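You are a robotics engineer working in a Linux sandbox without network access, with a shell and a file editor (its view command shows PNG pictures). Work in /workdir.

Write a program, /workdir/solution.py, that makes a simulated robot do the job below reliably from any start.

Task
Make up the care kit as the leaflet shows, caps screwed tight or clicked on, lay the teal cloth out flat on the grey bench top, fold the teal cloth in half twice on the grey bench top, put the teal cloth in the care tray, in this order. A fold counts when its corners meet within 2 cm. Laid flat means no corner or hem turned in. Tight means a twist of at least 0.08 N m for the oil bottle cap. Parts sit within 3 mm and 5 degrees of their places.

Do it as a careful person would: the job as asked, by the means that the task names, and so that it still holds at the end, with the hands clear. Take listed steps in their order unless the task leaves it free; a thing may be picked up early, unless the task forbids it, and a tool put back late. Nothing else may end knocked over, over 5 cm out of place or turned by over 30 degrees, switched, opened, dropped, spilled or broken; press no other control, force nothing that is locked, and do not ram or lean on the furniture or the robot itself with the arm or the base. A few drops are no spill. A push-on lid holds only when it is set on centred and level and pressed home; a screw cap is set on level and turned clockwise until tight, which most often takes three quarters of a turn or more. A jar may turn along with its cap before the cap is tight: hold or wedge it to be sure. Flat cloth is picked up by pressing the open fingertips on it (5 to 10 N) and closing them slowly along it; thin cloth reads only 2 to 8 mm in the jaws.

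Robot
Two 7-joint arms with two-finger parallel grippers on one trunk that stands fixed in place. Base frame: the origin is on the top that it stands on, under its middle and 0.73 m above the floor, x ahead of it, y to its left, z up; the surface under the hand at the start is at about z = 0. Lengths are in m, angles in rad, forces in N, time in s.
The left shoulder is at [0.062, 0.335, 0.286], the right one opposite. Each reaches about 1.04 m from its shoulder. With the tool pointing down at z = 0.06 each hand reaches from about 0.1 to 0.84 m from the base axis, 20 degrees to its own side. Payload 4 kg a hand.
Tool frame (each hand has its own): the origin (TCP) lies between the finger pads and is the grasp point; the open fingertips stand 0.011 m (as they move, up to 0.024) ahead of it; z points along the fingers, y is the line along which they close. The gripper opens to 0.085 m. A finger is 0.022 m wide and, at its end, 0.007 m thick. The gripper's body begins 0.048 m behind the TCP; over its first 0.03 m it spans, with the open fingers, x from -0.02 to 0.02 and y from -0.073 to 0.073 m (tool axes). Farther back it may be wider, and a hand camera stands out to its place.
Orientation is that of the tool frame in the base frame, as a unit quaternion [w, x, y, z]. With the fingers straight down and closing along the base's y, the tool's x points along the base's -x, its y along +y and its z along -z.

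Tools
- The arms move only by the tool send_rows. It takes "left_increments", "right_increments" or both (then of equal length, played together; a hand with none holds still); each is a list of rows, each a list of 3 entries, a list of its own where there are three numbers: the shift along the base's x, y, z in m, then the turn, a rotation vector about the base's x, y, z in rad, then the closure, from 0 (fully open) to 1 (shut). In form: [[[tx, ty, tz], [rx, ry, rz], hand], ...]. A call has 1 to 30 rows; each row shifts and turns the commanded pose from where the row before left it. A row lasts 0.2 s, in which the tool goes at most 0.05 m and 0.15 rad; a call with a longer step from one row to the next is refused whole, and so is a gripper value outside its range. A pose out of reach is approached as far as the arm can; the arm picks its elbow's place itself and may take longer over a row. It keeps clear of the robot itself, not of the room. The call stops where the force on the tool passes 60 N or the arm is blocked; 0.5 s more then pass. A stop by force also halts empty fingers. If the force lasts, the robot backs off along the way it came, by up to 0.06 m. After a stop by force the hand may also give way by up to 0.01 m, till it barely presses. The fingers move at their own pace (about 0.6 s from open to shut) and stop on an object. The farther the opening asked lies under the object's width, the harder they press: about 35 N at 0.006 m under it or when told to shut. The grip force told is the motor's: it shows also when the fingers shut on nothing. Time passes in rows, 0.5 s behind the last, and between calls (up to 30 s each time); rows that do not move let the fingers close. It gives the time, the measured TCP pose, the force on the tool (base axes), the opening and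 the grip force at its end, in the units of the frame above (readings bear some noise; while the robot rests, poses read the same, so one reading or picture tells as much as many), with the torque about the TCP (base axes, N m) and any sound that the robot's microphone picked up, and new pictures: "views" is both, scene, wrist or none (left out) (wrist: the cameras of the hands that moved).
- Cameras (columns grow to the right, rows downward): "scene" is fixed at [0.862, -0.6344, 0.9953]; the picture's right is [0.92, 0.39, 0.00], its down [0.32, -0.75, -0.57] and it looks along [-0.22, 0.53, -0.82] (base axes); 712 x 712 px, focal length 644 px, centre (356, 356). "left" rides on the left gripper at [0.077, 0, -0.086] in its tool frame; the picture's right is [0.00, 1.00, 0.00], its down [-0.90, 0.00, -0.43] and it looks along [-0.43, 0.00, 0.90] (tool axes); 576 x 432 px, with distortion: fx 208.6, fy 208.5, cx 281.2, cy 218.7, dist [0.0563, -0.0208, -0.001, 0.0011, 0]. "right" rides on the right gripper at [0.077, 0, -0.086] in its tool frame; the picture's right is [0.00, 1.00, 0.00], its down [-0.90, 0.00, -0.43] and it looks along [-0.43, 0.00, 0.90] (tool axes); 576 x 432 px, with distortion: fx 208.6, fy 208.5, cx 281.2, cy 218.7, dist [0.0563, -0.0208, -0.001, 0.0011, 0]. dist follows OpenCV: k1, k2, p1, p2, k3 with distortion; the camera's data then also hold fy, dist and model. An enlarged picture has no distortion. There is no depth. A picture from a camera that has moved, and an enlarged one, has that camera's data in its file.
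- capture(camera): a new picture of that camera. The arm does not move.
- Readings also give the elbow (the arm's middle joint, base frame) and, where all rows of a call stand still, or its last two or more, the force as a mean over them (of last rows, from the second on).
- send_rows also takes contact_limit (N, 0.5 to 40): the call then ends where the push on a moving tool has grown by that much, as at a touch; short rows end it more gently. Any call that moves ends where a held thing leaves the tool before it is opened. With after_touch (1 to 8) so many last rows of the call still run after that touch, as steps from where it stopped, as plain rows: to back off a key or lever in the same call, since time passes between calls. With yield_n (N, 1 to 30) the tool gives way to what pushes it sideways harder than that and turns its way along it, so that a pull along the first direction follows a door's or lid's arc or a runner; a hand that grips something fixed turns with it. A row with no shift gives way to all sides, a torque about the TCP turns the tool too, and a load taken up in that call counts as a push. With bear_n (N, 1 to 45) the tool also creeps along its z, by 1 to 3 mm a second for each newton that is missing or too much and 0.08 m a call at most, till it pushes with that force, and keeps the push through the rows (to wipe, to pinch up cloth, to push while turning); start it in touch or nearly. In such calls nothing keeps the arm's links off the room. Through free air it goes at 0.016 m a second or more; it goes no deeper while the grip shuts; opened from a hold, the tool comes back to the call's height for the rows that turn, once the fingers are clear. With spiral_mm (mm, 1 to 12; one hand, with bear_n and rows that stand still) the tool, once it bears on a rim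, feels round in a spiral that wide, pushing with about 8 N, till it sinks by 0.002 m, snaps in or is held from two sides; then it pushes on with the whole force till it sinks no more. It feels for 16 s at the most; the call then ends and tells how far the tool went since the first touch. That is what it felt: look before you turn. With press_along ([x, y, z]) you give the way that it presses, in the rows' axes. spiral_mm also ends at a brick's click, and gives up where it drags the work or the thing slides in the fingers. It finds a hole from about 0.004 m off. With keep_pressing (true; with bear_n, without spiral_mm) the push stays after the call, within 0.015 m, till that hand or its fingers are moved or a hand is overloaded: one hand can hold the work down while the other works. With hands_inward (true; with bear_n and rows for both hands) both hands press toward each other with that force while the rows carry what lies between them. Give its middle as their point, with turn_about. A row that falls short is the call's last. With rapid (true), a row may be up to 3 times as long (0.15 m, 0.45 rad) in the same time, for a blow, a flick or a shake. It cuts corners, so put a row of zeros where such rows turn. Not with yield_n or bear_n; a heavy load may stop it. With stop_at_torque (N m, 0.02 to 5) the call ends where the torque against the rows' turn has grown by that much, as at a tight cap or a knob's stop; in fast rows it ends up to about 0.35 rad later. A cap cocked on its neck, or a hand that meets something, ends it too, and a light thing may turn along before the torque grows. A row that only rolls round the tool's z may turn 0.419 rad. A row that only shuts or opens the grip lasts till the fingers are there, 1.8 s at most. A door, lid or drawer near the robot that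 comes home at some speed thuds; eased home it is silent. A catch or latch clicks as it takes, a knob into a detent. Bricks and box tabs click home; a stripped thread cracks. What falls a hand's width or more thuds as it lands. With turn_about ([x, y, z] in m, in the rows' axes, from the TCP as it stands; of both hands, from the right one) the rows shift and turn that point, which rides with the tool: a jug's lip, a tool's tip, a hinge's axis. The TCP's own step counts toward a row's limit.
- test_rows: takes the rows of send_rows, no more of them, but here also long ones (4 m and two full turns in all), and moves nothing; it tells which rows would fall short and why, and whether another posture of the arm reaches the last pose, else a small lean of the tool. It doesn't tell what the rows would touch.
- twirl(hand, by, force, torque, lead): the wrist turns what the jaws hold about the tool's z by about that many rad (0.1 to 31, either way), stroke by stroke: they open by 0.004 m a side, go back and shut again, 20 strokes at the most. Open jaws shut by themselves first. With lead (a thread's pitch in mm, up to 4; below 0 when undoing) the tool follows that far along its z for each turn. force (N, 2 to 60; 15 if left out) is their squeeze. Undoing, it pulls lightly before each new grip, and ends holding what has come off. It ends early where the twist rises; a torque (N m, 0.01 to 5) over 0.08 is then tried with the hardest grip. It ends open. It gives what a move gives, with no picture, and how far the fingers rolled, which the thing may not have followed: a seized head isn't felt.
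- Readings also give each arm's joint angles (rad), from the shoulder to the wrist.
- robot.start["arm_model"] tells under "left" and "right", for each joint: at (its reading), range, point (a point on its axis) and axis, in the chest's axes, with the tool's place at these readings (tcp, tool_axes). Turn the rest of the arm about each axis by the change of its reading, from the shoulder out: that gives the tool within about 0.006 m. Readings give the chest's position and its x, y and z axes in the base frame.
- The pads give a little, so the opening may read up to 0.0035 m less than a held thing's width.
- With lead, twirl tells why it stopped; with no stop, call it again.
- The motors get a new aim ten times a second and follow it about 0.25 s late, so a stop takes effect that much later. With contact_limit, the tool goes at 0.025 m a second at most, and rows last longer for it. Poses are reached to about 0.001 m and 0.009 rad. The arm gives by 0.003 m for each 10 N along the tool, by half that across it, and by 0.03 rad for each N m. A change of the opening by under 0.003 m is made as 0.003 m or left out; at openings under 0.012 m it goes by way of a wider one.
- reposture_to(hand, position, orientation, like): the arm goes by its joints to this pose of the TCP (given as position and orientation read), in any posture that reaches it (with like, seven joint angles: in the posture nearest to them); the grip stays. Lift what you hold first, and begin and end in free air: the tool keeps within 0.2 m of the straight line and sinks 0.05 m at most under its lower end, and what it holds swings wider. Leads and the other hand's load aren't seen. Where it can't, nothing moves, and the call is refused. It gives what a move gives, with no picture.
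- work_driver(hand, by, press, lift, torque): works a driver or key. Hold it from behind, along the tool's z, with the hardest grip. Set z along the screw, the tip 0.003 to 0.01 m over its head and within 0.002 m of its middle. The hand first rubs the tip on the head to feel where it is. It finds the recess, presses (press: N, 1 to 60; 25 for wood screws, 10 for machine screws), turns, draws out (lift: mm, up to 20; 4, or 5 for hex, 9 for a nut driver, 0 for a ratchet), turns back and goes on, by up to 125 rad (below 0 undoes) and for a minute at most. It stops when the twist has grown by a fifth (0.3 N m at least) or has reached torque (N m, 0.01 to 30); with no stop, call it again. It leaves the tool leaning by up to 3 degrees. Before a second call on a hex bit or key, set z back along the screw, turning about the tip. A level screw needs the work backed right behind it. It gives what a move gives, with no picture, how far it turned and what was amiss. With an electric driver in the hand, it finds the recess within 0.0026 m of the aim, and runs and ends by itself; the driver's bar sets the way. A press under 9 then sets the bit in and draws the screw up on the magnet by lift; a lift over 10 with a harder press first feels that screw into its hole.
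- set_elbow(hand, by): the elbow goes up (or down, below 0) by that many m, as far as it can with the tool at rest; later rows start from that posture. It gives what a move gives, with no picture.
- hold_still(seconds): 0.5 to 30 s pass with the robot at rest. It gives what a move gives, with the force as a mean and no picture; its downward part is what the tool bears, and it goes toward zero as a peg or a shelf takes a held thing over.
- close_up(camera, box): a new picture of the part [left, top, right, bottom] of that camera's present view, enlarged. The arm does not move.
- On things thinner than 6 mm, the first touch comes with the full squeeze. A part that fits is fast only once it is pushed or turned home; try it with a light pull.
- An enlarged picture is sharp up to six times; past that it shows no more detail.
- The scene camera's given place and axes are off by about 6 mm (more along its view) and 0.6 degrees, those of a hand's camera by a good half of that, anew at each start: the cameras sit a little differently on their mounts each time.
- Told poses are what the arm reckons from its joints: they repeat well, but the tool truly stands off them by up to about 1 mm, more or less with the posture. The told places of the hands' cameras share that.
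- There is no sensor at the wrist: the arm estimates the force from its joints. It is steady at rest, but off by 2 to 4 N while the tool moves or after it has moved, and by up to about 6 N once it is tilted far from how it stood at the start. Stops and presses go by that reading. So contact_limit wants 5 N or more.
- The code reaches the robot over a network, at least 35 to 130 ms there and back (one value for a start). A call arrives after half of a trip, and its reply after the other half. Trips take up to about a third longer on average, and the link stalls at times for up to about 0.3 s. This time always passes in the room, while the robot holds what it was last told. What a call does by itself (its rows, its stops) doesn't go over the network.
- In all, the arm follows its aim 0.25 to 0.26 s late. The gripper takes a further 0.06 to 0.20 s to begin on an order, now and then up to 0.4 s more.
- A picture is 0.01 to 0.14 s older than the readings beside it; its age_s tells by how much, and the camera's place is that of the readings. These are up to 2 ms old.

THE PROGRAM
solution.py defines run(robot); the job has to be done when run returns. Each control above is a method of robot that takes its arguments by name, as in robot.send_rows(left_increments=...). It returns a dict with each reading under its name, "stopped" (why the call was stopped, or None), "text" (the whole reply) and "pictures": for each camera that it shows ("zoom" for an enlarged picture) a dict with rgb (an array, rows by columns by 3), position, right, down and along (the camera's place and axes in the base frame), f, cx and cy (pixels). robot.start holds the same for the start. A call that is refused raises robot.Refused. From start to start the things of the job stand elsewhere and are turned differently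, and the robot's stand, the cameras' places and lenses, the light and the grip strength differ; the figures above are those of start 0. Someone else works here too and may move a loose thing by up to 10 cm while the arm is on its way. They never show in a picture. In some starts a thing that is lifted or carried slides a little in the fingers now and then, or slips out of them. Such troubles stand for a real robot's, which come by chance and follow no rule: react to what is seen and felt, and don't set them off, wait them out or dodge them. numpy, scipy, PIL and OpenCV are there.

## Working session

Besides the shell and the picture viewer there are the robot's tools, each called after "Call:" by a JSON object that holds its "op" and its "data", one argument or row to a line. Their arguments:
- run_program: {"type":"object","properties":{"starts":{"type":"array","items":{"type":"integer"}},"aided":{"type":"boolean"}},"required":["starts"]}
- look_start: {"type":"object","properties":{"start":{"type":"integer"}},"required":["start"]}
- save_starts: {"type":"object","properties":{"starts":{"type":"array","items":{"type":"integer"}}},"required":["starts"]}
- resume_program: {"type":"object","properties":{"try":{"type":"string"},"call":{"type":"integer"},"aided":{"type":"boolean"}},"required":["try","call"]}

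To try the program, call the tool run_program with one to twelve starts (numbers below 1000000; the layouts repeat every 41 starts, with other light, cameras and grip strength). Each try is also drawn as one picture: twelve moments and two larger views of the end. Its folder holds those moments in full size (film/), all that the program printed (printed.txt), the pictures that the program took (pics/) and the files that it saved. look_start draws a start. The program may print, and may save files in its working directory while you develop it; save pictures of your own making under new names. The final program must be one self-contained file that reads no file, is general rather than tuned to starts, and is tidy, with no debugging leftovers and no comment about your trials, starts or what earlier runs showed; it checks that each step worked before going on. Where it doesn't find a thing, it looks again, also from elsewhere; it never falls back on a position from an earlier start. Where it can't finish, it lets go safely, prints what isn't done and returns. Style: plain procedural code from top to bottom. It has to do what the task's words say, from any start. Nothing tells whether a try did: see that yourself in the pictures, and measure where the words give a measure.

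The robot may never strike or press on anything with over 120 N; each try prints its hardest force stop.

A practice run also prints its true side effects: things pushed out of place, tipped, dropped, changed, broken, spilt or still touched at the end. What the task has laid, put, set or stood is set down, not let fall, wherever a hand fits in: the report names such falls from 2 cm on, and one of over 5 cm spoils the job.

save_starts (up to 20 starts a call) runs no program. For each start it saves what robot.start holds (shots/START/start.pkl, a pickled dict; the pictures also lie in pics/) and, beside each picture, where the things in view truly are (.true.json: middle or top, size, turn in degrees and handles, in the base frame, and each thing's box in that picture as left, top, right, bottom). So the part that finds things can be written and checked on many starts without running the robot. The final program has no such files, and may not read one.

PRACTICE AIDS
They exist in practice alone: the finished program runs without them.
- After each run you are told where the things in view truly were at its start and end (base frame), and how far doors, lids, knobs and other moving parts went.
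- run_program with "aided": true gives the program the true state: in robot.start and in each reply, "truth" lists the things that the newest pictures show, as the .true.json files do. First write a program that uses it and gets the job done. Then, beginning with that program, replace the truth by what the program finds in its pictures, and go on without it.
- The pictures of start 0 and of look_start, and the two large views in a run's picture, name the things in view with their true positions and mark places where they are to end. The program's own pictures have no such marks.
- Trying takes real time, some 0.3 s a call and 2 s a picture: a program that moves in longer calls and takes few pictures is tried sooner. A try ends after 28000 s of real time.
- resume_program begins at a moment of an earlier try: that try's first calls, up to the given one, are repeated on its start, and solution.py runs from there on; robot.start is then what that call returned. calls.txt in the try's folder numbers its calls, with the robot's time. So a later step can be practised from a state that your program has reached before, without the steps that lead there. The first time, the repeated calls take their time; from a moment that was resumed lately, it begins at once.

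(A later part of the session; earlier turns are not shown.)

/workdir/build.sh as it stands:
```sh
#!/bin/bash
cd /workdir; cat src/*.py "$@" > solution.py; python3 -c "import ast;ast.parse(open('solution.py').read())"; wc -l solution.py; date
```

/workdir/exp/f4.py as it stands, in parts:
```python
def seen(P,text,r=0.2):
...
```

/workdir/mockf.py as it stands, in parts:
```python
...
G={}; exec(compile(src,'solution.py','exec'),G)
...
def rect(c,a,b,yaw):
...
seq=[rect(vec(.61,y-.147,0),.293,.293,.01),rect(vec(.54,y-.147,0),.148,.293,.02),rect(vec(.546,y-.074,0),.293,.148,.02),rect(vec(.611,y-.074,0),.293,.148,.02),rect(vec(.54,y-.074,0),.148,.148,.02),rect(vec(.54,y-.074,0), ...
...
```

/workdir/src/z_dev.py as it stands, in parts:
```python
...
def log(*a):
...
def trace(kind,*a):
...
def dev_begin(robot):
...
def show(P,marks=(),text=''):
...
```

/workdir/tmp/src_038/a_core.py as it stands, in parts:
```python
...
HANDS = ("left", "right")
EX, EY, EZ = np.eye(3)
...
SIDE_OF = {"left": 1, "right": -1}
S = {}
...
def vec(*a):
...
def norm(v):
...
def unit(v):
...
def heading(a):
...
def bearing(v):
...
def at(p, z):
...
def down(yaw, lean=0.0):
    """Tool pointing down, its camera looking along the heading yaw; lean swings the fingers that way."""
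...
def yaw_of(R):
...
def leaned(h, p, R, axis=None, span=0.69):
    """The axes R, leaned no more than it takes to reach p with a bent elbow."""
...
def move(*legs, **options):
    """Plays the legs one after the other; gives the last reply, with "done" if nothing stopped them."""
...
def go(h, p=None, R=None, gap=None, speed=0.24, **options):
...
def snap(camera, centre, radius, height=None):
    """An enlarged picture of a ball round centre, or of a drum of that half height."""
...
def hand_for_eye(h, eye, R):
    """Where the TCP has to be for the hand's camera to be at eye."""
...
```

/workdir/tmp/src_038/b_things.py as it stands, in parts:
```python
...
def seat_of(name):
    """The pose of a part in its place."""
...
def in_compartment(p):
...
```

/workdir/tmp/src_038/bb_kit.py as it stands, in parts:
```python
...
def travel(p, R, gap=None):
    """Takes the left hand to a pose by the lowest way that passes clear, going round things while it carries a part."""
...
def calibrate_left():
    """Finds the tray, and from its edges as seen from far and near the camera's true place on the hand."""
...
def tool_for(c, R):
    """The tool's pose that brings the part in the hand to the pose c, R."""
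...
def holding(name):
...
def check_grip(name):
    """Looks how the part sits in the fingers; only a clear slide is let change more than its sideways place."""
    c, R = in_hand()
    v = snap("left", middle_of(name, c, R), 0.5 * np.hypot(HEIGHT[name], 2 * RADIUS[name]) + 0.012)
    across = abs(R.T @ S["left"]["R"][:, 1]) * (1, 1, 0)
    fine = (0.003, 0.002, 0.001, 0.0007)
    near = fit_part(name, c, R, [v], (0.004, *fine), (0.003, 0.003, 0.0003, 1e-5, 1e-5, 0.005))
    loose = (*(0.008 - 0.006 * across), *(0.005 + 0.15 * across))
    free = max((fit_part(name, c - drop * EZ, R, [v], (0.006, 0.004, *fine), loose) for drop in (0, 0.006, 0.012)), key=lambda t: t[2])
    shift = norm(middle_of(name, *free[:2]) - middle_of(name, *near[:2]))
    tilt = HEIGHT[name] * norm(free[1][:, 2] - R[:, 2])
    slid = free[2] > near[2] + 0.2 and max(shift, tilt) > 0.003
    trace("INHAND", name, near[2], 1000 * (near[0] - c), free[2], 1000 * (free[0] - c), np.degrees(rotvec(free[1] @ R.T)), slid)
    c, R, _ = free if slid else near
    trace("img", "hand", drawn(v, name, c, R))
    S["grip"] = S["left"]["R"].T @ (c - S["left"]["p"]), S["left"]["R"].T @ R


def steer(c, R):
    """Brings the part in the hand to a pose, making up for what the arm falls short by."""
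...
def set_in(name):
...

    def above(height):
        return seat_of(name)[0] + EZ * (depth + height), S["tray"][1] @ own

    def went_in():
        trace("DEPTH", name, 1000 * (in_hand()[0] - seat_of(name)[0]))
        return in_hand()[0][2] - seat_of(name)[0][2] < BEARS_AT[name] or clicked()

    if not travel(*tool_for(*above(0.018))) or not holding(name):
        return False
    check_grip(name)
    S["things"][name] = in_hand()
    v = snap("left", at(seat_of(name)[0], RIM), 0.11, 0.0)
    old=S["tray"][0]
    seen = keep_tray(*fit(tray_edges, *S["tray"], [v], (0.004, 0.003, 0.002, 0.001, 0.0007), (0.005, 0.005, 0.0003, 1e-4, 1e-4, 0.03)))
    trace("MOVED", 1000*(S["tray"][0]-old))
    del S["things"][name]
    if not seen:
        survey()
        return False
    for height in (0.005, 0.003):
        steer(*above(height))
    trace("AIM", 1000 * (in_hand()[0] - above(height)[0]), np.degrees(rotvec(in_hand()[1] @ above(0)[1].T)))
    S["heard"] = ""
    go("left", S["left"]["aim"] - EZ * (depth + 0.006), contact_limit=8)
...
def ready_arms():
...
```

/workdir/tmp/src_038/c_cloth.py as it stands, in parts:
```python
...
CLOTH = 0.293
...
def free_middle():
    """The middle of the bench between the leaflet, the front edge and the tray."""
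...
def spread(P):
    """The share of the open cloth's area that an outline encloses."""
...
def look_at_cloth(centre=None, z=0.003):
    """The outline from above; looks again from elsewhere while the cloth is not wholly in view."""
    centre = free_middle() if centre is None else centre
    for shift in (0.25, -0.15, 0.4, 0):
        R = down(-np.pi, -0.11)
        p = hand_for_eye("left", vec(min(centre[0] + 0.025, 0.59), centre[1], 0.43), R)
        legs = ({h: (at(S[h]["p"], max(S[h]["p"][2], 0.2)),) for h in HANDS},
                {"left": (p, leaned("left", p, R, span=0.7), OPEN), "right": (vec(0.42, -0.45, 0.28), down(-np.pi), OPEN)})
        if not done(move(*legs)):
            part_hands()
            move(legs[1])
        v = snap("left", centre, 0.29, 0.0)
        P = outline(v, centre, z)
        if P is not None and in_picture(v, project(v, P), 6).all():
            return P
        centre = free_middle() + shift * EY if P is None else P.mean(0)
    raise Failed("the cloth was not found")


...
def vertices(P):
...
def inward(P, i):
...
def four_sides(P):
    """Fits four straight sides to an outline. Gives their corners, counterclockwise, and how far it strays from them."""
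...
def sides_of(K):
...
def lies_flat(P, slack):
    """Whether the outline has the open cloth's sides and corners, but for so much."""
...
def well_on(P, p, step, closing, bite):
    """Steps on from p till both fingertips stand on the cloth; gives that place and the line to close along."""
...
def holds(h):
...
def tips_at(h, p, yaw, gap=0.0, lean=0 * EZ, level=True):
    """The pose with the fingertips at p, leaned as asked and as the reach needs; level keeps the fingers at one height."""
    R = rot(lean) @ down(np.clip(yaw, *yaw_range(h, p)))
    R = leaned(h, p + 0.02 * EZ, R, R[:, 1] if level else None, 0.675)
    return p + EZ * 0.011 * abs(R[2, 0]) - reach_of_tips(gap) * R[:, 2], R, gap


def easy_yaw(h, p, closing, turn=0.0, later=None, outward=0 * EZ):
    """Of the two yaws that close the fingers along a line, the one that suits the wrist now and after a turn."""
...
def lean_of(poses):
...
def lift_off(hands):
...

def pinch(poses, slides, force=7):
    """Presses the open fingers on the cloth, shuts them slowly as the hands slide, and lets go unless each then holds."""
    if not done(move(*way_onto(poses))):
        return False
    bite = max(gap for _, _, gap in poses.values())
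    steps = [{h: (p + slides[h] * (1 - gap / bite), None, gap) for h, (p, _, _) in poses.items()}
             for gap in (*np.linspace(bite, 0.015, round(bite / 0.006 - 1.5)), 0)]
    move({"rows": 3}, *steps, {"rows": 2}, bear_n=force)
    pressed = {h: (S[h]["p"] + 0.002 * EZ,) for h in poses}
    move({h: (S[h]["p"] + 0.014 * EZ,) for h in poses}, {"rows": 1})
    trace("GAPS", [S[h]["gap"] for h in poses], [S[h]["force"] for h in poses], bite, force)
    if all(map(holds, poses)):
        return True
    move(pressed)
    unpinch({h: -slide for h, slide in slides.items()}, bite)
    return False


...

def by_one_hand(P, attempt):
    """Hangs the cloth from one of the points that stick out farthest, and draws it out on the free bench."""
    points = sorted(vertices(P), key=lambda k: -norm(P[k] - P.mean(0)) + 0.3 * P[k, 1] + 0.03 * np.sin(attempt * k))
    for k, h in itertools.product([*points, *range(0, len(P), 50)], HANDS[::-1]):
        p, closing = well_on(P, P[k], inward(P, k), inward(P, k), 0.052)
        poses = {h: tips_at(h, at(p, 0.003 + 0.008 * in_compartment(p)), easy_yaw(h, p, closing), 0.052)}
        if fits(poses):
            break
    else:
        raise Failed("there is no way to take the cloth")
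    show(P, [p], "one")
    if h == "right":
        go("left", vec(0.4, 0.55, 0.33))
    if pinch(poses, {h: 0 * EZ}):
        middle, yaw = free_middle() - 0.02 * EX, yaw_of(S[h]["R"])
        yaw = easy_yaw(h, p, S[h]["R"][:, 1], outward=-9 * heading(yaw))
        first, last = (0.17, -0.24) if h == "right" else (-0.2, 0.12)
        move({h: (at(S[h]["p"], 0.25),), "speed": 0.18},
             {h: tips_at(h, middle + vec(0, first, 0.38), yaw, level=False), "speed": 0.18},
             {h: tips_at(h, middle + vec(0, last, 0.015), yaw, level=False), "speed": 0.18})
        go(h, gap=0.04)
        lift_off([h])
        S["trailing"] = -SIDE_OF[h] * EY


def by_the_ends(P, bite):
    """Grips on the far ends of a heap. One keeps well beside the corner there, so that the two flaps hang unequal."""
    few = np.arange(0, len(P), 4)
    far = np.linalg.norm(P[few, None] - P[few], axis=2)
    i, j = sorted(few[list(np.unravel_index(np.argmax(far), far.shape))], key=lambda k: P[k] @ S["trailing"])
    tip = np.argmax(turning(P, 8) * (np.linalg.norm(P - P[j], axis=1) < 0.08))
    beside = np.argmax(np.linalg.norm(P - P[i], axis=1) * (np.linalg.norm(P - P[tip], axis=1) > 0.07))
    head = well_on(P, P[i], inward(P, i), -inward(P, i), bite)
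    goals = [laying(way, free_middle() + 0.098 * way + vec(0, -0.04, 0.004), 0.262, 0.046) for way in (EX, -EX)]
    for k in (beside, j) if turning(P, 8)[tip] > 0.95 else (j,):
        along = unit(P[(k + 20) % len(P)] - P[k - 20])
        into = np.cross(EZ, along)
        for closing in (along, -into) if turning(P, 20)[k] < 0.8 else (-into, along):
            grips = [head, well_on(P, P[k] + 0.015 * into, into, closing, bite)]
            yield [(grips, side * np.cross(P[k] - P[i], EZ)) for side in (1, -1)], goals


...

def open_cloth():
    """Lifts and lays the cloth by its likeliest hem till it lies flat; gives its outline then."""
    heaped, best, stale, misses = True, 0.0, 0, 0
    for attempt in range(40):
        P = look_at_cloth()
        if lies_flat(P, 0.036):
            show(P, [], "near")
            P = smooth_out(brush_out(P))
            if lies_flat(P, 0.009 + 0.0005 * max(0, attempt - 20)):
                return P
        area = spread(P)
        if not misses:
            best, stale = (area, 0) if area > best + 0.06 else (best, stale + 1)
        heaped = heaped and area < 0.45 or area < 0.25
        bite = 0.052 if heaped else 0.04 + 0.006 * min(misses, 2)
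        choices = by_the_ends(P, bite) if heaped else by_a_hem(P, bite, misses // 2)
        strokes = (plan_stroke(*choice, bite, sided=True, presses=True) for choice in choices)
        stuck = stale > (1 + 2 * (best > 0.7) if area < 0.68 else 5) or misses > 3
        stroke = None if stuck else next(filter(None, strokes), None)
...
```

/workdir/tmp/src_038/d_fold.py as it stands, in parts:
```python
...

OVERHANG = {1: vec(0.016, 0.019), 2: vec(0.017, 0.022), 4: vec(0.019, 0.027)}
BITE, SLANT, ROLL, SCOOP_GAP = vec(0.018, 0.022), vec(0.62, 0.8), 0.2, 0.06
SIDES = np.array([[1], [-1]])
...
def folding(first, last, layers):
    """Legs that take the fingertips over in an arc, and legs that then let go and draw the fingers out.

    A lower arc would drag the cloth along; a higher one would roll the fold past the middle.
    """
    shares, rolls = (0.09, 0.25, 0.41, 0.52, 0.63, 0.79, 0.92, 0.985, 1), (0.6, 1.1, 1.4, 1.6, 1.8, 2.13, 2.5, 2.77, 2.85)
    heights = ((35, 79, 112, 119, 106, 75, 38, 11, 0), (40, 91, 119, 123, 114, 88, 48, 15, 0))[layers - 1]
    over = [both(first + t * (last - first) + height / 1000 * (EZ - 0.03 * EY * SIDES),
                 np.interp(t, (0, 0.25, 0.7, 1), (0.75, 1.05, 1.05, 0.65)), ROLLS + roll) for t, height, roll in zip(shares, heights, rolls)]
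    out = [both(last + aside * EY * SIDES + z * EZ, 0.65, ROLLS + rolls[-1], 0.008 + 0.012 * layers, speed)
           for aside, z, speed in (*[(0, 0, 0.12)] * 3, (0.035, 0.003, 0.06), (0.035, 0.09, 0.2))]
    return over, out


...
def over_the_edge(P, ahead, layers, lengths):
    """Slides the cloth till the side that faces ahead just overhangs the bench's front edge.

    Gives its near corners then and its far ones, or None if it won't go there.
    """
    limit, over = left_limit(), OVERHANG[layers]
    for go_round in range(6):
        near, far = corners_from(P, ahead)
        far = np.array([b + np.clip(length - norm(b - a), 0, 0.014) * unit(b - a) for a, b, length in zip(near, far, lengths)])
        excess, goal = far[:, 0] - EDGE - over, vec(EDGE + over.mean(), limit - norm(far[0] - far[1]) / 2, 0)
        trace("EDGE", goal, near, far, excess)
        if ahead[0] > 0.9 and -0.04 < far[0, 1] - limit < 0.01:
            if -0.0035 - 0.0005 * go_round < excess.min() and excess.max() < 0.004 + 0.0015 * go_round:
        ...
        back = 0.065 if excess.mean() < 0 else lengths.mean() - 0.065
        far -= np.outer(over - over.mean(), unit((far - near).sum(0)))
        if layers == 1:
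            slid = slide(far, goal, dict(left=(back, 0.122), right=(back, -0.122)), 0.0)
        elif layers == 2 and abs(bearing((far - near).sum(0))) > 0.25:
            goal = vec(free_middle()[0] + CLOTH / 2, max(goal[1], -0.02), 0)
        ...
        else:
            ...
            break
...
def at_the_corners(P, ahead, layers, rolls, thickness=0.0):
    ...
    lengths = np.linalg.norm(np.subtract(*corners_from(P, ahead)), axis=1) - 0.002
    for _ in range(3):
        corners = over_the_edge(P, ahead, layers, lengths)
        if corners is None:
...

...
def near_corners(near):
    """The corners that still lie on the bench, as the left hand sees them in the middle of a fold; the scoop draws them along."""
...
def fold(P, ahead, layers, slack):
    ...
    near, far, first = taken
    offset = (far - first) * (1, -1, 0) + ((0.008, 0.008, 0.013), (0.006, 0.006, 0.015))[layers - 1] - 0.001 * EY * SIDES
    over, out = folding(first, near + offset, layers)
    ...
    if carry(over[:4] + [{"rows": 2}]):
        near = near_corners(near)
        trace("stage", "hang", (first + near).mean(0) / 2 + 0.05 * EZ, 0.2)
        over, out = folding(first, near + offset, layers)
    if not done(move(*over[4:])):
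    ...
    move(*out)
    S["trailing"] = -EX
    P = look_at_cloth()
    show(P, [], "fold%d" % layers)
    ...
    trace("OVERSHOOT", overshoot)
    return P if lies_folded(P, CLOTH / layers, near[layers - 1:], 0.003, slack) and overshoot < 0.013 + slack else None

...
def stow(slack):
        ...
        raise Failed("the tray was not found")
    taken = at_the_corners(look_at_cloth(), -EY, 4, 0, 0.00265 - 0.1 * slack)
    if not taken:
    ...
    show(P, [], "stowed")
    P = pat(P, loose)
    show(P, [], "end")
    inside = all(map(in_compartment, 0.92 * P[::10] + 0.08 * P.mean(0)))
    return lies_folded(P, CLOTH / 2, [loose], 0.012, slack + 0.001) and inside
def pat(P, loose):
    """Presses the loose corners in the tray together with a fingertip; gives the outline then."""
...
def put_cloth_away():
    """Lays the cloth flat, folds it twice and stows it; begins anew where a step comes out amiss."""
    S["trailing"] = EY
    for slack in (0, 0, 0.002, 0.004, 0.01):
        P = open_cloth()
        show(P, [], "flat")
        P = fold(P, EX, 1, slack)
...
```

```bash
cd /workdir && python3 - <<'EOF'
import re
def sub(path,a,b,n=1):
    s=open(path).read(); assert s.count(a)>=1,(path,a); 
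    if n: assert s.count(a)==n,(path,a,s.count(a))
    open(path,'w').write(s.replace(a,b))
K='src/bb_kit.py'
sub(K,'''    """Looks how the part sits in the fingers; only a clear slide is let change more than its sideways place."""''',
'''    """Looks how the part sits in the fingers, and tells whether it was seen. Only a clear slide changes more than its sideways place."""''')
sub(K,'''    S["grip"] = S["left"]["R"].T @ (c - S["left"]["p"]), S["left"]["R"].T @ R

''','''    S["grip"] = S["left"]["R"].T @ (c - S["left"]["p"]), S["left"]["R"].T @ R
    return max(near[2], free[2]) > 0.35

''')
sub(K,'''    if not travel(*tool_for(*above(0.018))) or not holding(name):
        return False
    check_grip(name)
''','''    if not (travel(*tool_for(*above(0.018))) and holding(name) and check_grip(name)):
        return False
''')
sub(K,'''    old=S["tray"][0]
''','')
sub(K,'''    trace("MOVED", 1000*(S["tray"][0]-old))
''','')
F='src/d_fold.py'
sub(F,'OVERHANG = {1: vec(0.016, 0.019), 2: vec(0.017, 0.022), 4: vec(0.019, 0.027)}','OVERHANG = {1: vec(0.0185, 0.0195), 2: vec(0.0145, 0.0245), 4: vec(0.019, 0.027)}')
sub(F,'vec(0.018, 0.022), vec(0.62, 0.8)','vec(0.021, 0.022), vec(0.62, 0.8)')
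sub(F,'(40, 91, 119, 123, 114, 88, 48, 15, 0)','(41, 92, 120, 124, 115, 89, 49, 15, 0)')
sub(F,'''        excess, goal = far''','''        axis = unit((far - near).sum(0))
        if layers == 2:
            far -= np.outer((far - far.mean(0)) @ axis, axis)
        excess, goal = far''')
sub(F,'far -= np.outer(over - over.mean(), unit((far - near).sum(0)))','far -= np.outer(over - over.mean(), axis)')
sub(F,'abs(bearing((far - near).sum(0))) > 0.25','abs(bearing(axis)) > 0.25')
sub(F,'((0.008, 0.008, 0.013), (0.006, 0.006, 0.015))','((0.008, 0.006, 0.013), (0.004, 0.006, 0.015))')
sub(F,'''        near = near_corners(near)
        trace("stage", "hang", (first + near).mean(0) / 2 + 0.05 * EZ, 0.2)
        over, out = folding(first, near + offset, layers)''','''        drawn_by = near_corners(near) - near
        near = near + drawn_by
        trace("stage", "hang", (first + near).mean(0) / 2 + 0.05 * EZ, 0.2)
        over, out = folding(first + EX * max(drawn_by[:, 0].mean(), 0), near + offset, layers)''')
EOF
grep -n "BITE" src/d_fold.py; grep -n "thickness" src/d_fold.py
```

```text
6:BITE, SLANT, ROLL, SCOOP_GAP = vec(0.021, 0.022), vec(0.62, 0.8), 0.2, 0.06
132:    entry, deep = BITE * (1 - np.sin(SLANT)), vec(-0.023, -0.031)
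135:    under = [leg(entry, deep, speed=0.06), leg(entry, -0.003 - BITE * np.cos(SLANT)), leg(0, 0, speed=0.04)]
145:    points = np.column_stack([EDGE + vec(0.0155, 0.0175), far[:, 1] - BITE * SIDES[:, 0], (0.003, 0.003)])
140:def take_corners(far, rolls, thickness):
143:    Gives the places of these fingertips; or None, with both hands empty and clear, if the right one holds less than thickness.
155:        taken = taken and done(move(*steps, {"rows": 3})) and holds(h) and S["right"]["gap"] > thickness
164:def at_the_corners(P, ahead, layers, rolls, thickness=0.0):
171:        points = take_corners(corners[1], rolls, thickness)
```

```bash
cd /workdir && python3 - <<'EOF'
def sub(path,a,b,n=1):
    s=open(path).read(); assert s.count(a)==n,(path,a,s.count(a))
    open(path,'w').write(s.replace(a,b))
F='src/d_fold.py'; C='src/c_cloth.py'
sub(F,'''or None, with both hands empty and clear, if the right one holds less than thickness.''','''or None, with both hands empty and clear, if one holds less than its thickness.''')
sub(F,'''holds(h) and S["right"]["gap"] > thickness''','''holds(h) and S[h]["gap"] > thickness[HANDS.index(h)]''')
sub(F,'rolls, thickness=0.0):','rolls, thickness=(0, 0)):')
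sub(F,'0.00265 - 0.1 * slack)','vec(0.0018, 0.00265) - 0.1 * slack)')
sub(F,'''    for _ in range(3):
        corners = over_the_edge''','''    S["loose"] = EX - EY
    for _ in range(3):
        corners = over_the_edge''')
sub(F,'''    S["trailing"] = -EX
    P = look_at_cloth()''','''    S.update(trailing=-EX, loose=-EX - EY)
    P = look_at_cloth()''')
sub(F,''' and overshoot < 0.013 + slack else None''',''' else None''')
sub(F,'''    P = pat(P, loose)
''','''    P = pat(P, loose)
    S["loose"] = loose - P.mean(0)
''')
sub(F,'''    for slack in (0, 0, 0.002, 0.004, 0.01):
        P = open_cloth()
''','''    for slack in (0, 0.001, 0.002, 0.004, 0.01):
        if slack:
            peel()
        P = open_cloth(2 if slack else 6)
''')
s=open(C).read()
a=s.index('def by_one_hand'); b=s.index('def by_the_ends')
s=s[:a]+'''def by_one_hand(grips, bite, force):
    """Hangs the cloth from the first of these grips that suits a hand and draws it out on the free bench; tells whether it held."""
    options = [{h: tips_at(h, at(p, 0.003 + 0.008 * in_compartment(p)), easy_yaw(h, p, closing), bite)}
               for (p, closing), h in itertools.product(grips, HANDS[::-1])]
    poses = next(filter(fits, sorted(options, key=lambda poses: lean_of(poses) > 0.3)), None)
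    if not poses:
        return False
    (h, (p, _, _)), = poses.items()
    show(S["dbgP"], [p], "one")
    if h == "right":
        go("left", vec(0.4, 0.55, 0.33))
    if not pinch(poses, {h: 0 * EZ}, force):
        return False
    middle, yaw = free_middle() - 0.02 * EX, yaw_of(S[h]["R"])
    later = easy_yaw(h, p, S[h]["R"][:, 1], outward=-9 * heading(yaw))
    first, last = (-0.2, 0.12) if h == "left" else (0.17, -0.13 if S[h]["gap"] > 0.003 else -0.21)
    move(*[{h: tips_at(h, q, later, level=False), "speed": 0.18}
           for q in (at(p, 0.3), middle + vec(0, first, 0.38), middle + vec(0, last, 0.015))])
    go(h, gap=0.04)
    lift_off([h])
    S["trailing"] = -SIDE_OF[h] * EY
    return True


def by_a_point(P, attempt):
    """Grips for one hand on the points that stick out farthest."""
    points = sorted(vertices(P), key=lambda k: -norm(P[k] - P.mean(0)) + 0.3 * P[k, 1] + 0.03 * np.sin(attempt * k))
    return [well_on(P, P[k], inward(P, k), inward(P, k), 0.052) for k in (*points, *range(0, len(P), 50))]


def peel():
    """Draws a folded cloth open by its top layer, which a narrow pinch inside the loose corner takes alone."""
    P = look_at_cloth(S["lies_at"])
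    K, stray = four_sides(P)
    if spread(P) < 0.6 and stray < 0.025:
        k = np.argmax(K @ S["loose"])
        sides = unit(K[k - 1] - K[k]), unit(K[k - 3] - K[k])
        grips = [(K[k] + inset * sum(sides), side) for inset in (0.037, 0.05, 0.07) for side in sides]
        trace("PEEL", K[k])
        any(by_one_hand(grips, bite, force) for bite, force in ((0.036, 5), (0.042, 6), (0.05, 7)))


'''+s[b:]
open(C,'w').write(s)
sub(C,'''            by_one_hand(P, attempt)
''','''            by_one_hand(by_a_point(P, attempt), 0.052, 7)
''')
sub(C,'''def open_cloth():
    """Lifts and lays the cloth by its likeliest hem till it lies flat; gives its outline then."""''','''def open_cloth(patience):
    """Lifts and lays the cloth by its likeliest hem till it lies flat; gives its outline then.

    patience: how often it may lie nearly flat before a wrinkle is let pass.
    """''')
sub(C,'''            if lies_flat(P, 0.009 + 0.0005 * max(0, attempt - 20)):
                return P
''','''            if lies_flat(P, 0.009 + 0.0015 * max(0, -patience)):
                return P
            patience -= 1
''')
sub(C,'''            return P
        centre = free_middle() + shift''','''            S["lies_at"] = P.mean(0)
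            S["dbgP"] = P
            return P
        centre = free_middle() + shift''')
sub(C,'def pinch(poses, slides, force=7):','def pinch(poses, slides, force=7):')
EOF
cat > exp/g1.py <<'EOF'

def look_at_corner(corner, out):
    h = "right" if corner[1] < -0.17 else "left"
    R = down(np.pi / 2) if h == "right" else down(-np.pi)
    p = hand_for_eye(h, at(corner + 0.06 * out, 0.27), R)
    if h == "right":
        go("left", vec(0.45, 0.15, 0.3))
    go(h, p, leaned(h, p, R, span=0.68))
    return snap(h, corner, 0.045)

def lies_folded(P, length, loose, z, slack):
    K, stray = four_sides(P)
    over = np.sort(sides_of(K)) - (CLOTH / 2, CLOTH / 2, length, length)
    ks=[np.argmin(np.linalg.norm(K - p, axis=1)) for p in loose]
    tag='fold1' if length>0.2 else 'fold2' if z<0.01 else 'end'
    ids=[]
    for k in ks:
        v=snap("left", at(K[k],z), 0.04); ids.append([v['id']])
    for k,i in zip(ks,ids):
        v=look_at_corner(at(K[k],z), unit(K[k]-K.mean(0)) if length<0.2 else unit(unit(K[k]-K[k-1])+unit(K[k]-K[k-3]))); i.append(v['id'])
    if length>0.2: go("right", vec(0.42,-0.45,0.28), down(-np.pi))
    with open('corners.txt','a') as f: f.write(repr(dict(tag=tag,K=K.tolist(),ks=[int(k) for k in ks],ids=ids,z=z,loose=np.array(loose).tolist(),look=S['dbg']['id'],over=over.tolist(),stray=stray))+'\n')
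    trace("FOLDED", spread(P), over, stray)
    if S['force_at']==tag: S['force_at']=None; return False
    return (0.44<spread(P)<0.6) if length>0.2 else (0.2<spread(P)<0.32)

def run(robot):
    dev_begin(robot); S['wall']=2300
    S['force_at']=('end','fold1','end','fold2')[S['sid']%4]
    try:
        ready_arms(); calibrate_left()
        S['things']={n:seat_of(n) for n in NAMES}
        put_cloth_away()
    except Enough: pass
    except Failed as e:
        log('FAILED',e); print('FAILED',e)
EOF
cat mockf.py; cat mockc.py
```

```text
import sys,os,glob,numpy as np,time
from mock import *
Mock.set_elbow=lambda s,**o: dict(s.r)
src=open('/workdir/solution.py').read()
os.makedirs('tmp/mock',exist_ok=True); os.system('rm -f tmp/mock/*'); os.chdir('tmp/mock')
G={}; exec(compile(src,'solution.py','exec'),G)
S=G['S']; vec=G['vec']
pics=[f for f in sorted(glob.glob('/workdir/runs/026_start7/v*.pkl')) if pickle.load(open(f,'rb'))['camera']!='scene'][7:]
robot=Mock(9,pics); G['dev_begin'](robot)
S['tray']=(vec(float(sys.argv[2]),float(sys.argv[3]),0),G['rot'](vec(0,0,float(sys.argv[1]))))
S['things']={n:G['seat_of'](n) for n in G['NAMES']}
S['left']['white']=np.array([120,120,120.]); S['trailing']=G['EY']
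v=G['snap']('left',vec(.5,0,0),.3,0.0); G['set_white']([v]); robot.k=0
S['sid']=7; S['dbg']=v
for a in sys.argv[4:]: k,x=a.split('='); G['T'][k]=float(x)
t=time.time()
def rect(c,a,b,yaw):
    K=[c+G['rot'](vec(0,0,yaw))@vec(x*a/2,y*b/2,0) for x,y in((1,1),(-1,1),(-1,-1),(1,-1))]
    return np.vstack([np.linspace(p,q,int(np.linalg.norm(q-p)*1000),endpoint=False) for p,q in zip(K,K[1:]+K[:1])])
m=G['free_middle'](); EX,EY,EZ=np.eye(3); y=G['left_limit'](); print('left limit',y,'middle',m,time.time()-t)
G['TRUTH'].setdefault('teal cloth',dict(own_corners=[[.77,0,-.01]]*4,lies_open=1,top_z=0))
seq=[rect(vec(.61,y-.147,0),.293,.293,.01),rect(vec(.54,y-.147,0),.148,.293,.02),rect(vec(.546,y-.074,0),.293,.148,.02),rect(vec(.611,y-.074,0),.293,.148,.02),rect(vec(.54,y-.074,0),.148,.148,.02),rect(vec(.54,y-.074,0),.148,.148,.02),rect(vec(.686,y-.074,0),.148,.148,.02),*[rect(S['tray'][0]-.036*S['tray'][1][:,1],.148,.148,float(sys.argv[1]))]*2]
look=G['look_at_cloth']
def fake(*a):
    look(); return seq.pop(0)
G['look_at_cloth']=fake
G['open_cloth']=lambda: rect(m,.293,.293,0.05); G['find_tray']=lambda v: True; lf=G['lies_folded']; G['lies_folded']=lambda *a: lf(*a) or True; G['near_corners']=lambda n:n
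G['put_cloth_away'](); print(time.time()-t)
os.system('grep -E "^(SLIDE|CLAMP|FOLD |STOW|WAYSIN|PAT|FOLDED|OVER|GAPS)" log.txt | cut -c1-300')
import sys,os,glob,numpy as np,time
from mock import *
Mock.set_elbow=lambda s,**o: dict(s.r)
src=open('/workdir/solution.py').read()
os.makedirs('tmp/mock',exist_ok=True); os.system('rm -f tmp/mock/*'); os.chdir('tmp/mock')
G={}; exec(compile(src,'solution.py','exec'),G)
S=G['S']; vec=G['vec']
pics=[f for f in sorted(glob.glob('/workdir/runs/026_start%s/v*.pkl'%sys.argv[2])) if pickle.load(open(f,'rb'))['camera']!='scene'][7:]
robot=Mock(9,pics); G['dev_begin'](robot)
S['tray']=(vec(0.54,0.29,0),G['rot'](vec(0,0,float(sys.argv[1]))))
S['things']={n:G['seat_of'](n) for n in G['NAMES']}
S['left']['white']=np.array([120,120,120.]); S['trailing']=G['EY']
v=G['snap']('left',vec(.5,0,0),.3,0.0); G['set_white']([v]); robot.k=0
S['sid']=int(sys.argv[2])
t=time.time()
try: G['open_cloth']()
except G['Failed'] as e: print(e)
def rect(c,a,b,yaw):
    K=[c+G['rot'](vec(0,0,yaw))@vec(x*a/2,y*b/2,0) for x,y in((1,1),(-1,1),(-1,-1),(1,-1))]
    return np.vstack([np.linspace(p,q,int(np.linalg.norm(q-p)*1000),endpoint=False) for p,q in zip(K,K[1:]+K[:1])])
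m=G['free_middle'](); EX,EY,EZ=np.eye(3); heading=G['heading']
P=rect(m,.283,.285,0.05); G['smooth_out'](P)
P=rect(m-.04*EX,.283,.285,0.05); G['smooth_out'](P)
os.system('grep -E "^(SLIDE|SMOOTH|BRUSH)" log.txt | tail -12| cut -c1-200')
```

```bash
cd /workdir && sed -i "s/G\['open_cloth'\]=lambda: /G['open_cloth']=lambda n: /; s/lf=G\['lies_folded'\]/S['force_at']=None; lf=G['lies_folded']/" mockf.py && sed -i "s/G\['open_cloth'\]()/G['open_cloth'](6)/" mockc.py && cat >> mockf.py <<'EOF'
for P,l in ((rect(S['tray'][0]-.036*S['tray'][1][:,1],.148,.148,float(sys.argv[1])),EX-EY),(rect(vec(.54,y-.147,0),.148,.293,.02),-EX-EY),(rect(vec(.54,y-.074,0),.148,.148,.02),-EX-EY),(rect(vec(.686,y-.074,0),.148,.148,.02),EX-EY)):
    seq.append(P); S['loose']=l; open('log.txt','w'); G['peel'](); os.system('grep -E "^(PEEL|GAPS|  mv)" log.txt | cut -c1-170 | head -12')
EOF
./build.sh exp/g1.py && python3 mockf.py 1.57 0.54 0.28 2>&1 | tail -75 && python3 mockc.py 1.57 7 | tail -5
```

```text
2223 solution.py
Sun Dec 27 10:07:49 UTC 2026
SLIDE -2.6711 [0.6308, -0.0256, 0.0] [0.693, -0.0879, 0.0] ((True 0.244 0.0) (True 0.244 0.0) (True 0.2465 0.1047)) [-177.3289, 182.6711]
CLAMP [[0.7545, 0.0398, 0.003], [0.7565, -0.2104, 0.003]] (0.6732 0.6958)
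GAPS (0.0029 0.0029) ([0.0, 0.0, 0.0] [0.0, 0.0, 0.0])
FOLD [[0.7545, 0.0398, 0.003], [0.7565, -0.2104, 0.003]] [[0.4705, 0.0434, 0.013], [0.4745, -0.2074, 0.013]] (0.0052 0.011)
OVERSHOOT -0.004
FOLDED 0.5051 [0.0015, 0.0015, -0.0, 0.0] 0.0
SLIDE 92.6473 [0.5497, -0.0885, 0.0] [0.548, -0.0154, 0.0] ((True 0.183 0.0) (True 0.1814 0.0988) (True 0.1727 0.3)) [177.3527, -182.6473]
SLIDE 2.6473 [0.629, -0.008, 0.0] [0.6935, -0.011, 0.0] ((True False 0.0) (True False 0.0349) (True False 0.1396)) [177.3527]
CLAMP [[0.7545, 0.0417, 0.003], [0.7565, -0.0637, 0.003]] (0.673 0.6935)
GAPS (0.0029 0.0029) ([0.0, 0.0, 0.0] [0.0, 0.0, 0.0])
FOLD [[0.7545, 0.0417, 0.003], [0.7565, -0.0637, 0.003]] [[0.4685, 0.0424, 0.015], [0.4725, -0.0634, 0.015]] (0.0102 0.013)
OVERSHOOT -0.0015
FOLDED 0.2551 [0.0015, 0.0015, 0.0015, 0.0015] 0.0
SLIDE 91.8902 [0.5437, -0.0244, 0.0] [0.697, -0.0154, 0.0] ((True False 0.0) (True False 0.0) (True False 0.1396)) [268.1098]
CLAMP [[0.7545, 0.0402, 0.003], [0.7565, -0.0653, 0.003]] (0.6732 0.6935)
GAPS (0.0029 0.0029) ([0.0, 0.0, 0.0] [0.0, 0.0, 0.0])
WAYSIN ((-0.9393 (0.65 0.65) -0.0008 0 0.0023 0.0569) (-0.8411 (0.55 0.55) -0.0008 0 0.0064 0.0359))
PAT left [0.64, 0.2158, 0.03] 0.0
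FOLDED 0.2551 [0.0015, 0.0015, 0.0015, 0.0015] 0.0
  mv t=72.0 w=3 (l 7 [0.5059, -0.03, 0.3361] e [0.0, 0.0, 0.0] gap 0.085 0.0 F [0.0, 0.0, 0.0] q7 -2.646 el 0.7 ) (r 7 [0.42, -0.45, 0.28] e [0.0, 0.0, 0.0] gap 0.085 0.0
PEEL [0.6499, 0.2059, 0.0]
  mv t=73.0 w=4 (l 16 [0.613, 0.2429, 0.0336] e [0.0, 0.0, 0.0] gap 0.036 0.0 F [0.0, 0.0, 0.0] q7 -2.646 el 0.7 ) 
  mv t=74.0 w=4 (l 10 [0.613, 0.2429, 0.0336] e [0.0, 0.0, 0.0] gap 0.0029 10.0 F [0.0, 0.0, 0.0] q7 -2.646 el 0.7 ) 
  mv t=75.0 w=4 (l 2 [0.613, 0.2429, 0.0476] e [0.0, 0.0, 0.0] gap 0.0029 10.0 F [0.0, 0.0, 0.0] q7 -2.646 el 0.7 ) 
GAPS (0.0029) ([0.0, 0.0, 0.0]) 0.036 5
  mv t=76.0 w=4 (l 94 [0.5651, 0.0062, 0.3652] e [0.0, 0.0, 0.0] gap 0.0029 10.0 F [0.0, 0.0, 0.0] q7 -2.646 el 0.7 ) 
  mv t=77.0 w=4 (l 94 [0.5212, -0.1549, 0.3281] e [0.0, 0.0, 0.0] gap 0.0029 10.0 F [0.0, 0.0, 0.0] q7 -2.646 el 0.7 ) 
  mv t=78.0 w=4 (l 94 [0.5272, 0.0612, 0.073] e [0.0, 0.0, 0.0] gap 0.0029 10.0 F [0.0, 0.0, 0.0] q7 -2.646 el 0.7 ) 
  mv t=79.0 w=4 (l 94 [0.528, 0.09, 0.039] e [0.0, 0.0, 0.0] gap 0.0029 10.0 F [0.0, 0.0, 0.0] q7 -2.646 el 0.7 ) 
  mv t=80.0 w=4 (l 1 [0.528, 0.09, 0.039] e [0.0, 0.0, 0.0] gap 0.04 0.0 F [0.0, 0.0, 0.0] q7 -2.646 el 0.7 ) 
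  mv t=81.0 w=4 (l 5 [0.528, 0.14, 0.229] e [0.0, 0.0, 0.0] gap 0.04 0.0 F [0.0, 0.0, 0.0] q7 -2.646 el 0.7 ) 
  mv t=82.0 w=4 (l 34 [0.5086, -0.0094, 0.3231] e [0.0, 0.0, 0.0] gap 0.085 0.0 F [0.0, 0.0, 0.0] q7 -2.646 el 0.7 ) (r 34 [0.42, -0.45, 0.28] e [0.0, 0.0, 0.0] gap 0.085
  mv t=83.0 w=4 (l 34 [0.5059, -0.03, 0.3361] e [0.0, 0.0, 0.0] gap 0.085 0.0 F [0.0, 0.0, 0.0] q7 -2.646 el 0.7 ) (r 34 [0.42, -0.45, 0.28] e [0.0, 0.0, 0.0] gap 0.085 0
PEEL [0.4689, -0.235, 0.0]
  mv t=84.0 w=4 (l 13 [0.4, 0.55, 0.33] e [0.0, 0.0, 0.0] gap 0.085 0.0 F [0.0, 0.0, 0.0] q7 -2.646 el 0.7 ) 
  mv t=85.0 w=4 (r 10 [0.5052, -0.1972, 0.0256] e [0.0, 0.0, 0.0] gap 0.036 0.0 F [0.0, 0.0, 0.0] q7 2.344 el 0.68 ) 
  mv t=86.0 w=4 (r 10 [0.5052, -0.1972, 0.0256] e [0.0, 0.0, 0.0] gap 0.0029 10.0 F [0.0, 0.0, 0.0] q7 2.344 el 0.68 ) 
  mv t=87.0 w=4 (r 2 [0.5052, -0.1972, 0.0396] e [0.0, 0.0, 0.0] gap 0.0029 10.0 F [0.0, 0.0, 0.0] q7 2.344 el 0.68 ) 
GAPS (0.0029) ([0.0, 0.0, 0.0]) 0.036 5
  mv t=88.0 w=4 (r 33 [0.5266, -0.1654, 0.1122] e [0.0, 0.0, 0.0] gap 0.0029 10.0 F [0.0, 0.0, 0.0] q7 2.344 el 0.68 ) 
  mv t=89.0 w=4 (r 33 [0.528, -0.24, 0.039] e [0.0, 0.0, 0.0] gap 0.0029 10.0 F [0.0, 0.0, 0.0] q7 2.344 el 0.68 ) 
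  mv t=90.0 w=4 (r 1 [0.528, -0.24, 0.039] e [0.0, 0.0, 0.0] gap 0.04 0.0 F [0.0, 0.0, 0.0] q7 2.344 el 0.68 ) 
  mv t=91.0 w=4 (r 5 [0.528, -0.29, 0.229] e [0.0, 0.0, 0.0] gap 0.04 0.0 F [0.0, 0.0, 0.0] q7 2.344 el 0.68 ) 
  mv t=92.0 w=4 (l 44 [0.4714, 0.1588, 0.3341] e [0.0, 0.0, 0.0] gap 0.085 0.0 F [0.0, 0.0, 0.0] q7 -2.646 el 0.7 ) (r 44 [0.4552, -0.3979, 0.2634] e [0.0, 0.0, 0.0] gap 
  mv t=93.0 w=4 (l 44 [0.5059, -0.03, 0.3361] e [0.0, 0.0, 0.0] gap 0.085 0.0 F [0.0, 0.0, 0.0] q7 -2.646 el 0.7 ) (r 44 [0.42, -0.45, 0.28] e [0.0, 0.0, 0.0] gap 0.085 0
PEEL [0.4675, -0.0895, 0.0]
  mv t=94.0 w=4 (l 13 [0.4, 0.55, 0.33] e [0.0, 0.0, 0.0] gap 0.085 0.0 F [0.0, 0.0, 0.0] q7 -2.646 el 0.7 ) 
  mv t=95.0 w=4 (r 13 [0.5037, -0.0517, 0.0256] e [0.0, 0.0, 0.0] gap 0.036 0.0 F [0.0, 0.0, 0.0] q7 2.344 el 0.68 ) 
  mv t=96.0 w=4 (r 10 [0.5037, -0.0517, 0.0256] e [0.0, 0.0, 0.0] gap 0.0029 10.0 F [0.0, 0.0, 0.0] q7 2.344 el 0.68 ) 
  mv t=97.0 w=4 (r 2 [0.5037, -0.0517, 0.0396] e [0.0, 0.0, 0.0] gap 0.0029 10.0 F [0.0, 0.0, 0.0] q7 2.344 el 0.68 ) 
GAPS (0.0029) ([0.0, 0.0, 0.0]) 0.036 5
  mv t=98.0 w=4 (r 29 [0.528, -0.24, 0.039] e [0.0, 0.0, 0.0] gap 0.0029 10.0 F [0.0, 0.0, 0.0] q7 2.344 el 0.68 ) 
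  mv t=99.0 w=4 (r 1 [0.528, -0.24, 0.039] e [0.0, 0.0, 0.0] gap 0.04 0.0 F [0.0, 0.0, 0.0] q7 2.344 el 0.68 ) 
  mv t=100.0 w=4 (r 5 [0.528, -0.29, 0.229] e [0.0, 0.0, 0.0] gap 0.04 0.0 F [0.0, 0.0, 0.0] q7 2.344 el 0.68 ) 
  mv t=101.0 w=4 (l 44 [0.4714, 0.1588, 0.3341] e [0.0, 0.0, 0.0] gap 0.085 0.0 F [0.0, 0.0, 0.0] q7 -2.646 el 0.7 ) (r 44 [0.4552, -0.3979, 0.2634] e [0.0, 0.0, 0.0] gap
  mv t=102.0 w=4 (l 44 [0.5059, -0.03, 0.3361] e [0.0, 0.0, 0.0] gap 0.085 0.0 F [0.0, 0.0, 0.0] q7 -2.646 el 0.7 ) (r 44 [0.42, -0.45, 0.28] e [0.0, 0.0, 0.0] gap 0.085 
PEEL [0.7615, -0.0865, 0.0]
  mv t=103.0 w=4 (l 13 [0.4, 0.55, 0.33] e [0.0, 0.0, 0.0] gap 0.085 0.0 F [0.0, 0.0, 0.0] q7 -2.646 el 0.7 ) 
  mv t=104.0 w=4 (r 15 [0.7198, -0.0503, 0.0272] e [0.0, 0.0, 0.0] gap 0.036 0.0 F [0.0, 0.0, 0.0] q7 2.344 el 0.68 ) 
  mv t=105.0 w=4 (r 10 [0.7198, -0.0503, 0.0272] e [0.0, 0.0, 0.0] gap 0.0029 10.0 F [0.0, 0.0, 0.0] q7 2.344 el 0.68 ) 
  mv t=106.0 w=4 (r 2 [0.7198, -0.0503, 0.0412] e [0.0, 0.0, 0.0] gap 0.0029 10.0 F [0.0, 0.0, 0.0] q7 2.344 el 0.68 ) 
GAPS (0.0029) ([0.0, 0.0, 0.0]) 0.036 5
  mv t=107.0 w=4 (r 31 [0.5275, -0.2151, 0.0634] e [0.0, 0.0, 0.0] gap 0.0029 10.0 F [0.0, 0.0, 0.0] q7 2.344 el 0.68 ) 
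  mv t=108.0 w=4 (r 31 [0.528, -0.24, 0.039] e [0.0, 0.0, 0.0] gap 0.0029 10.0 F [0.0, 0.0, 0.0] q7 2.344 el 0.68 ) 
  mv t=109.0 w=4 (r 1 [0.528, -0.24, 0.039] e [0.0, 0.0, 0.0] gap 0.04 0.0 F [0.0, 0.0, 0.0] q7 2.344 el 0.68 ) 
  mv t=110.0 w=4 (r 5 [0.528, -0.29, 0.229] e [0.0, 0.0, 0.0] gap 0.04 0.0 F [0.0, 0.0, 0.0] q7 2.344 el 0.68 ) 
left limit 0.06 middle [ 0.548 -0.03   0.   ] 0.06882834434509277
3.9285452365875244
SMOOTH 0.0077 2 1 True
SMOOTH 0.0128 3 2 True
SMOOTH 0.0126 2 1 True
SMOOTH 0.01 3 2 True
SLIDE -2.8648 [0.5858, -0.0261, 0.0] [0.6295, -0.03, 0.0] ((True 0.244 0.0) (True 0.244 0.0) (True 0.244 0.0)) [-177.1352, 182.8648]
```

```bash
cd /workdir && sed -i 's/at(p, 0.003 + 0.008 \* in_compartment(p))/at(p, 0.006 + 0.008 * in_compartment(p))/' src/c_cloth.py && for d in runs/038_start*; do grep -m1 "^TRUTH" $d/log.txt | cut -c1-30; done; ./build.sh exp/g1.py; cp -r src tmp/src_039
```

```text
TRUTH -1 ends A0.24 0.24 0.058
TRUTH -1 ends A0.20 0.21 0.061
TRUTH -1 ends A0.22 0.23 0.052
TRUTH -1 one A0.18 0.18 0.075 
TRUTH -1 ends A0.20 0.21 0.066
TRUTH -1 ends A0.21 0.22 0.053
TRUTH -1 one A0.16 0.16 0.059 
TRUTH -1 ends A0.21 0.22 0.054
TRUTH -1 ends A0.26 0.27 0.048
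TRUTH -1 one A0.19 0.2 0.064 p
TRUTH -1 ends A0.26 0.27 0.05 
2223 solution.py
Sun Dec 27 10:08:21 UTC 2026
```

```bash
cd /workdir && sed -i "s/\[S\['sid'\]%4\]/[int(round(robot.start['left_position'][1]*1e4))%4]; log('FORCE',S['force_at'])/" exp/g1.py && ./build.sh exp/g1.py && tail -12 solution.py
```

```text
2223 solution.py
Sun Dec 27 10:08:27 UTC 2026
    return (0.44<spread(P)<0.6) if length>0.2 else (0.2<spread(P)<0.32)

def run(robot):
    dev_begin(robot); S['wall']=2300
    S['force_at']=('end','fold1','end','fold2')[int(round(robot.start['left_position'][1]*1e4))%4]; log('FORCE',S['force_at'])
    try:
        ready_arms(); calibrate_left()
        S['things']={n:seat_of(n) for n in NAMES}
        put_cloth_away()
    except Enough: pass
    except Failed as e:
        log('FAILED',e); print('FAILED',e)
```

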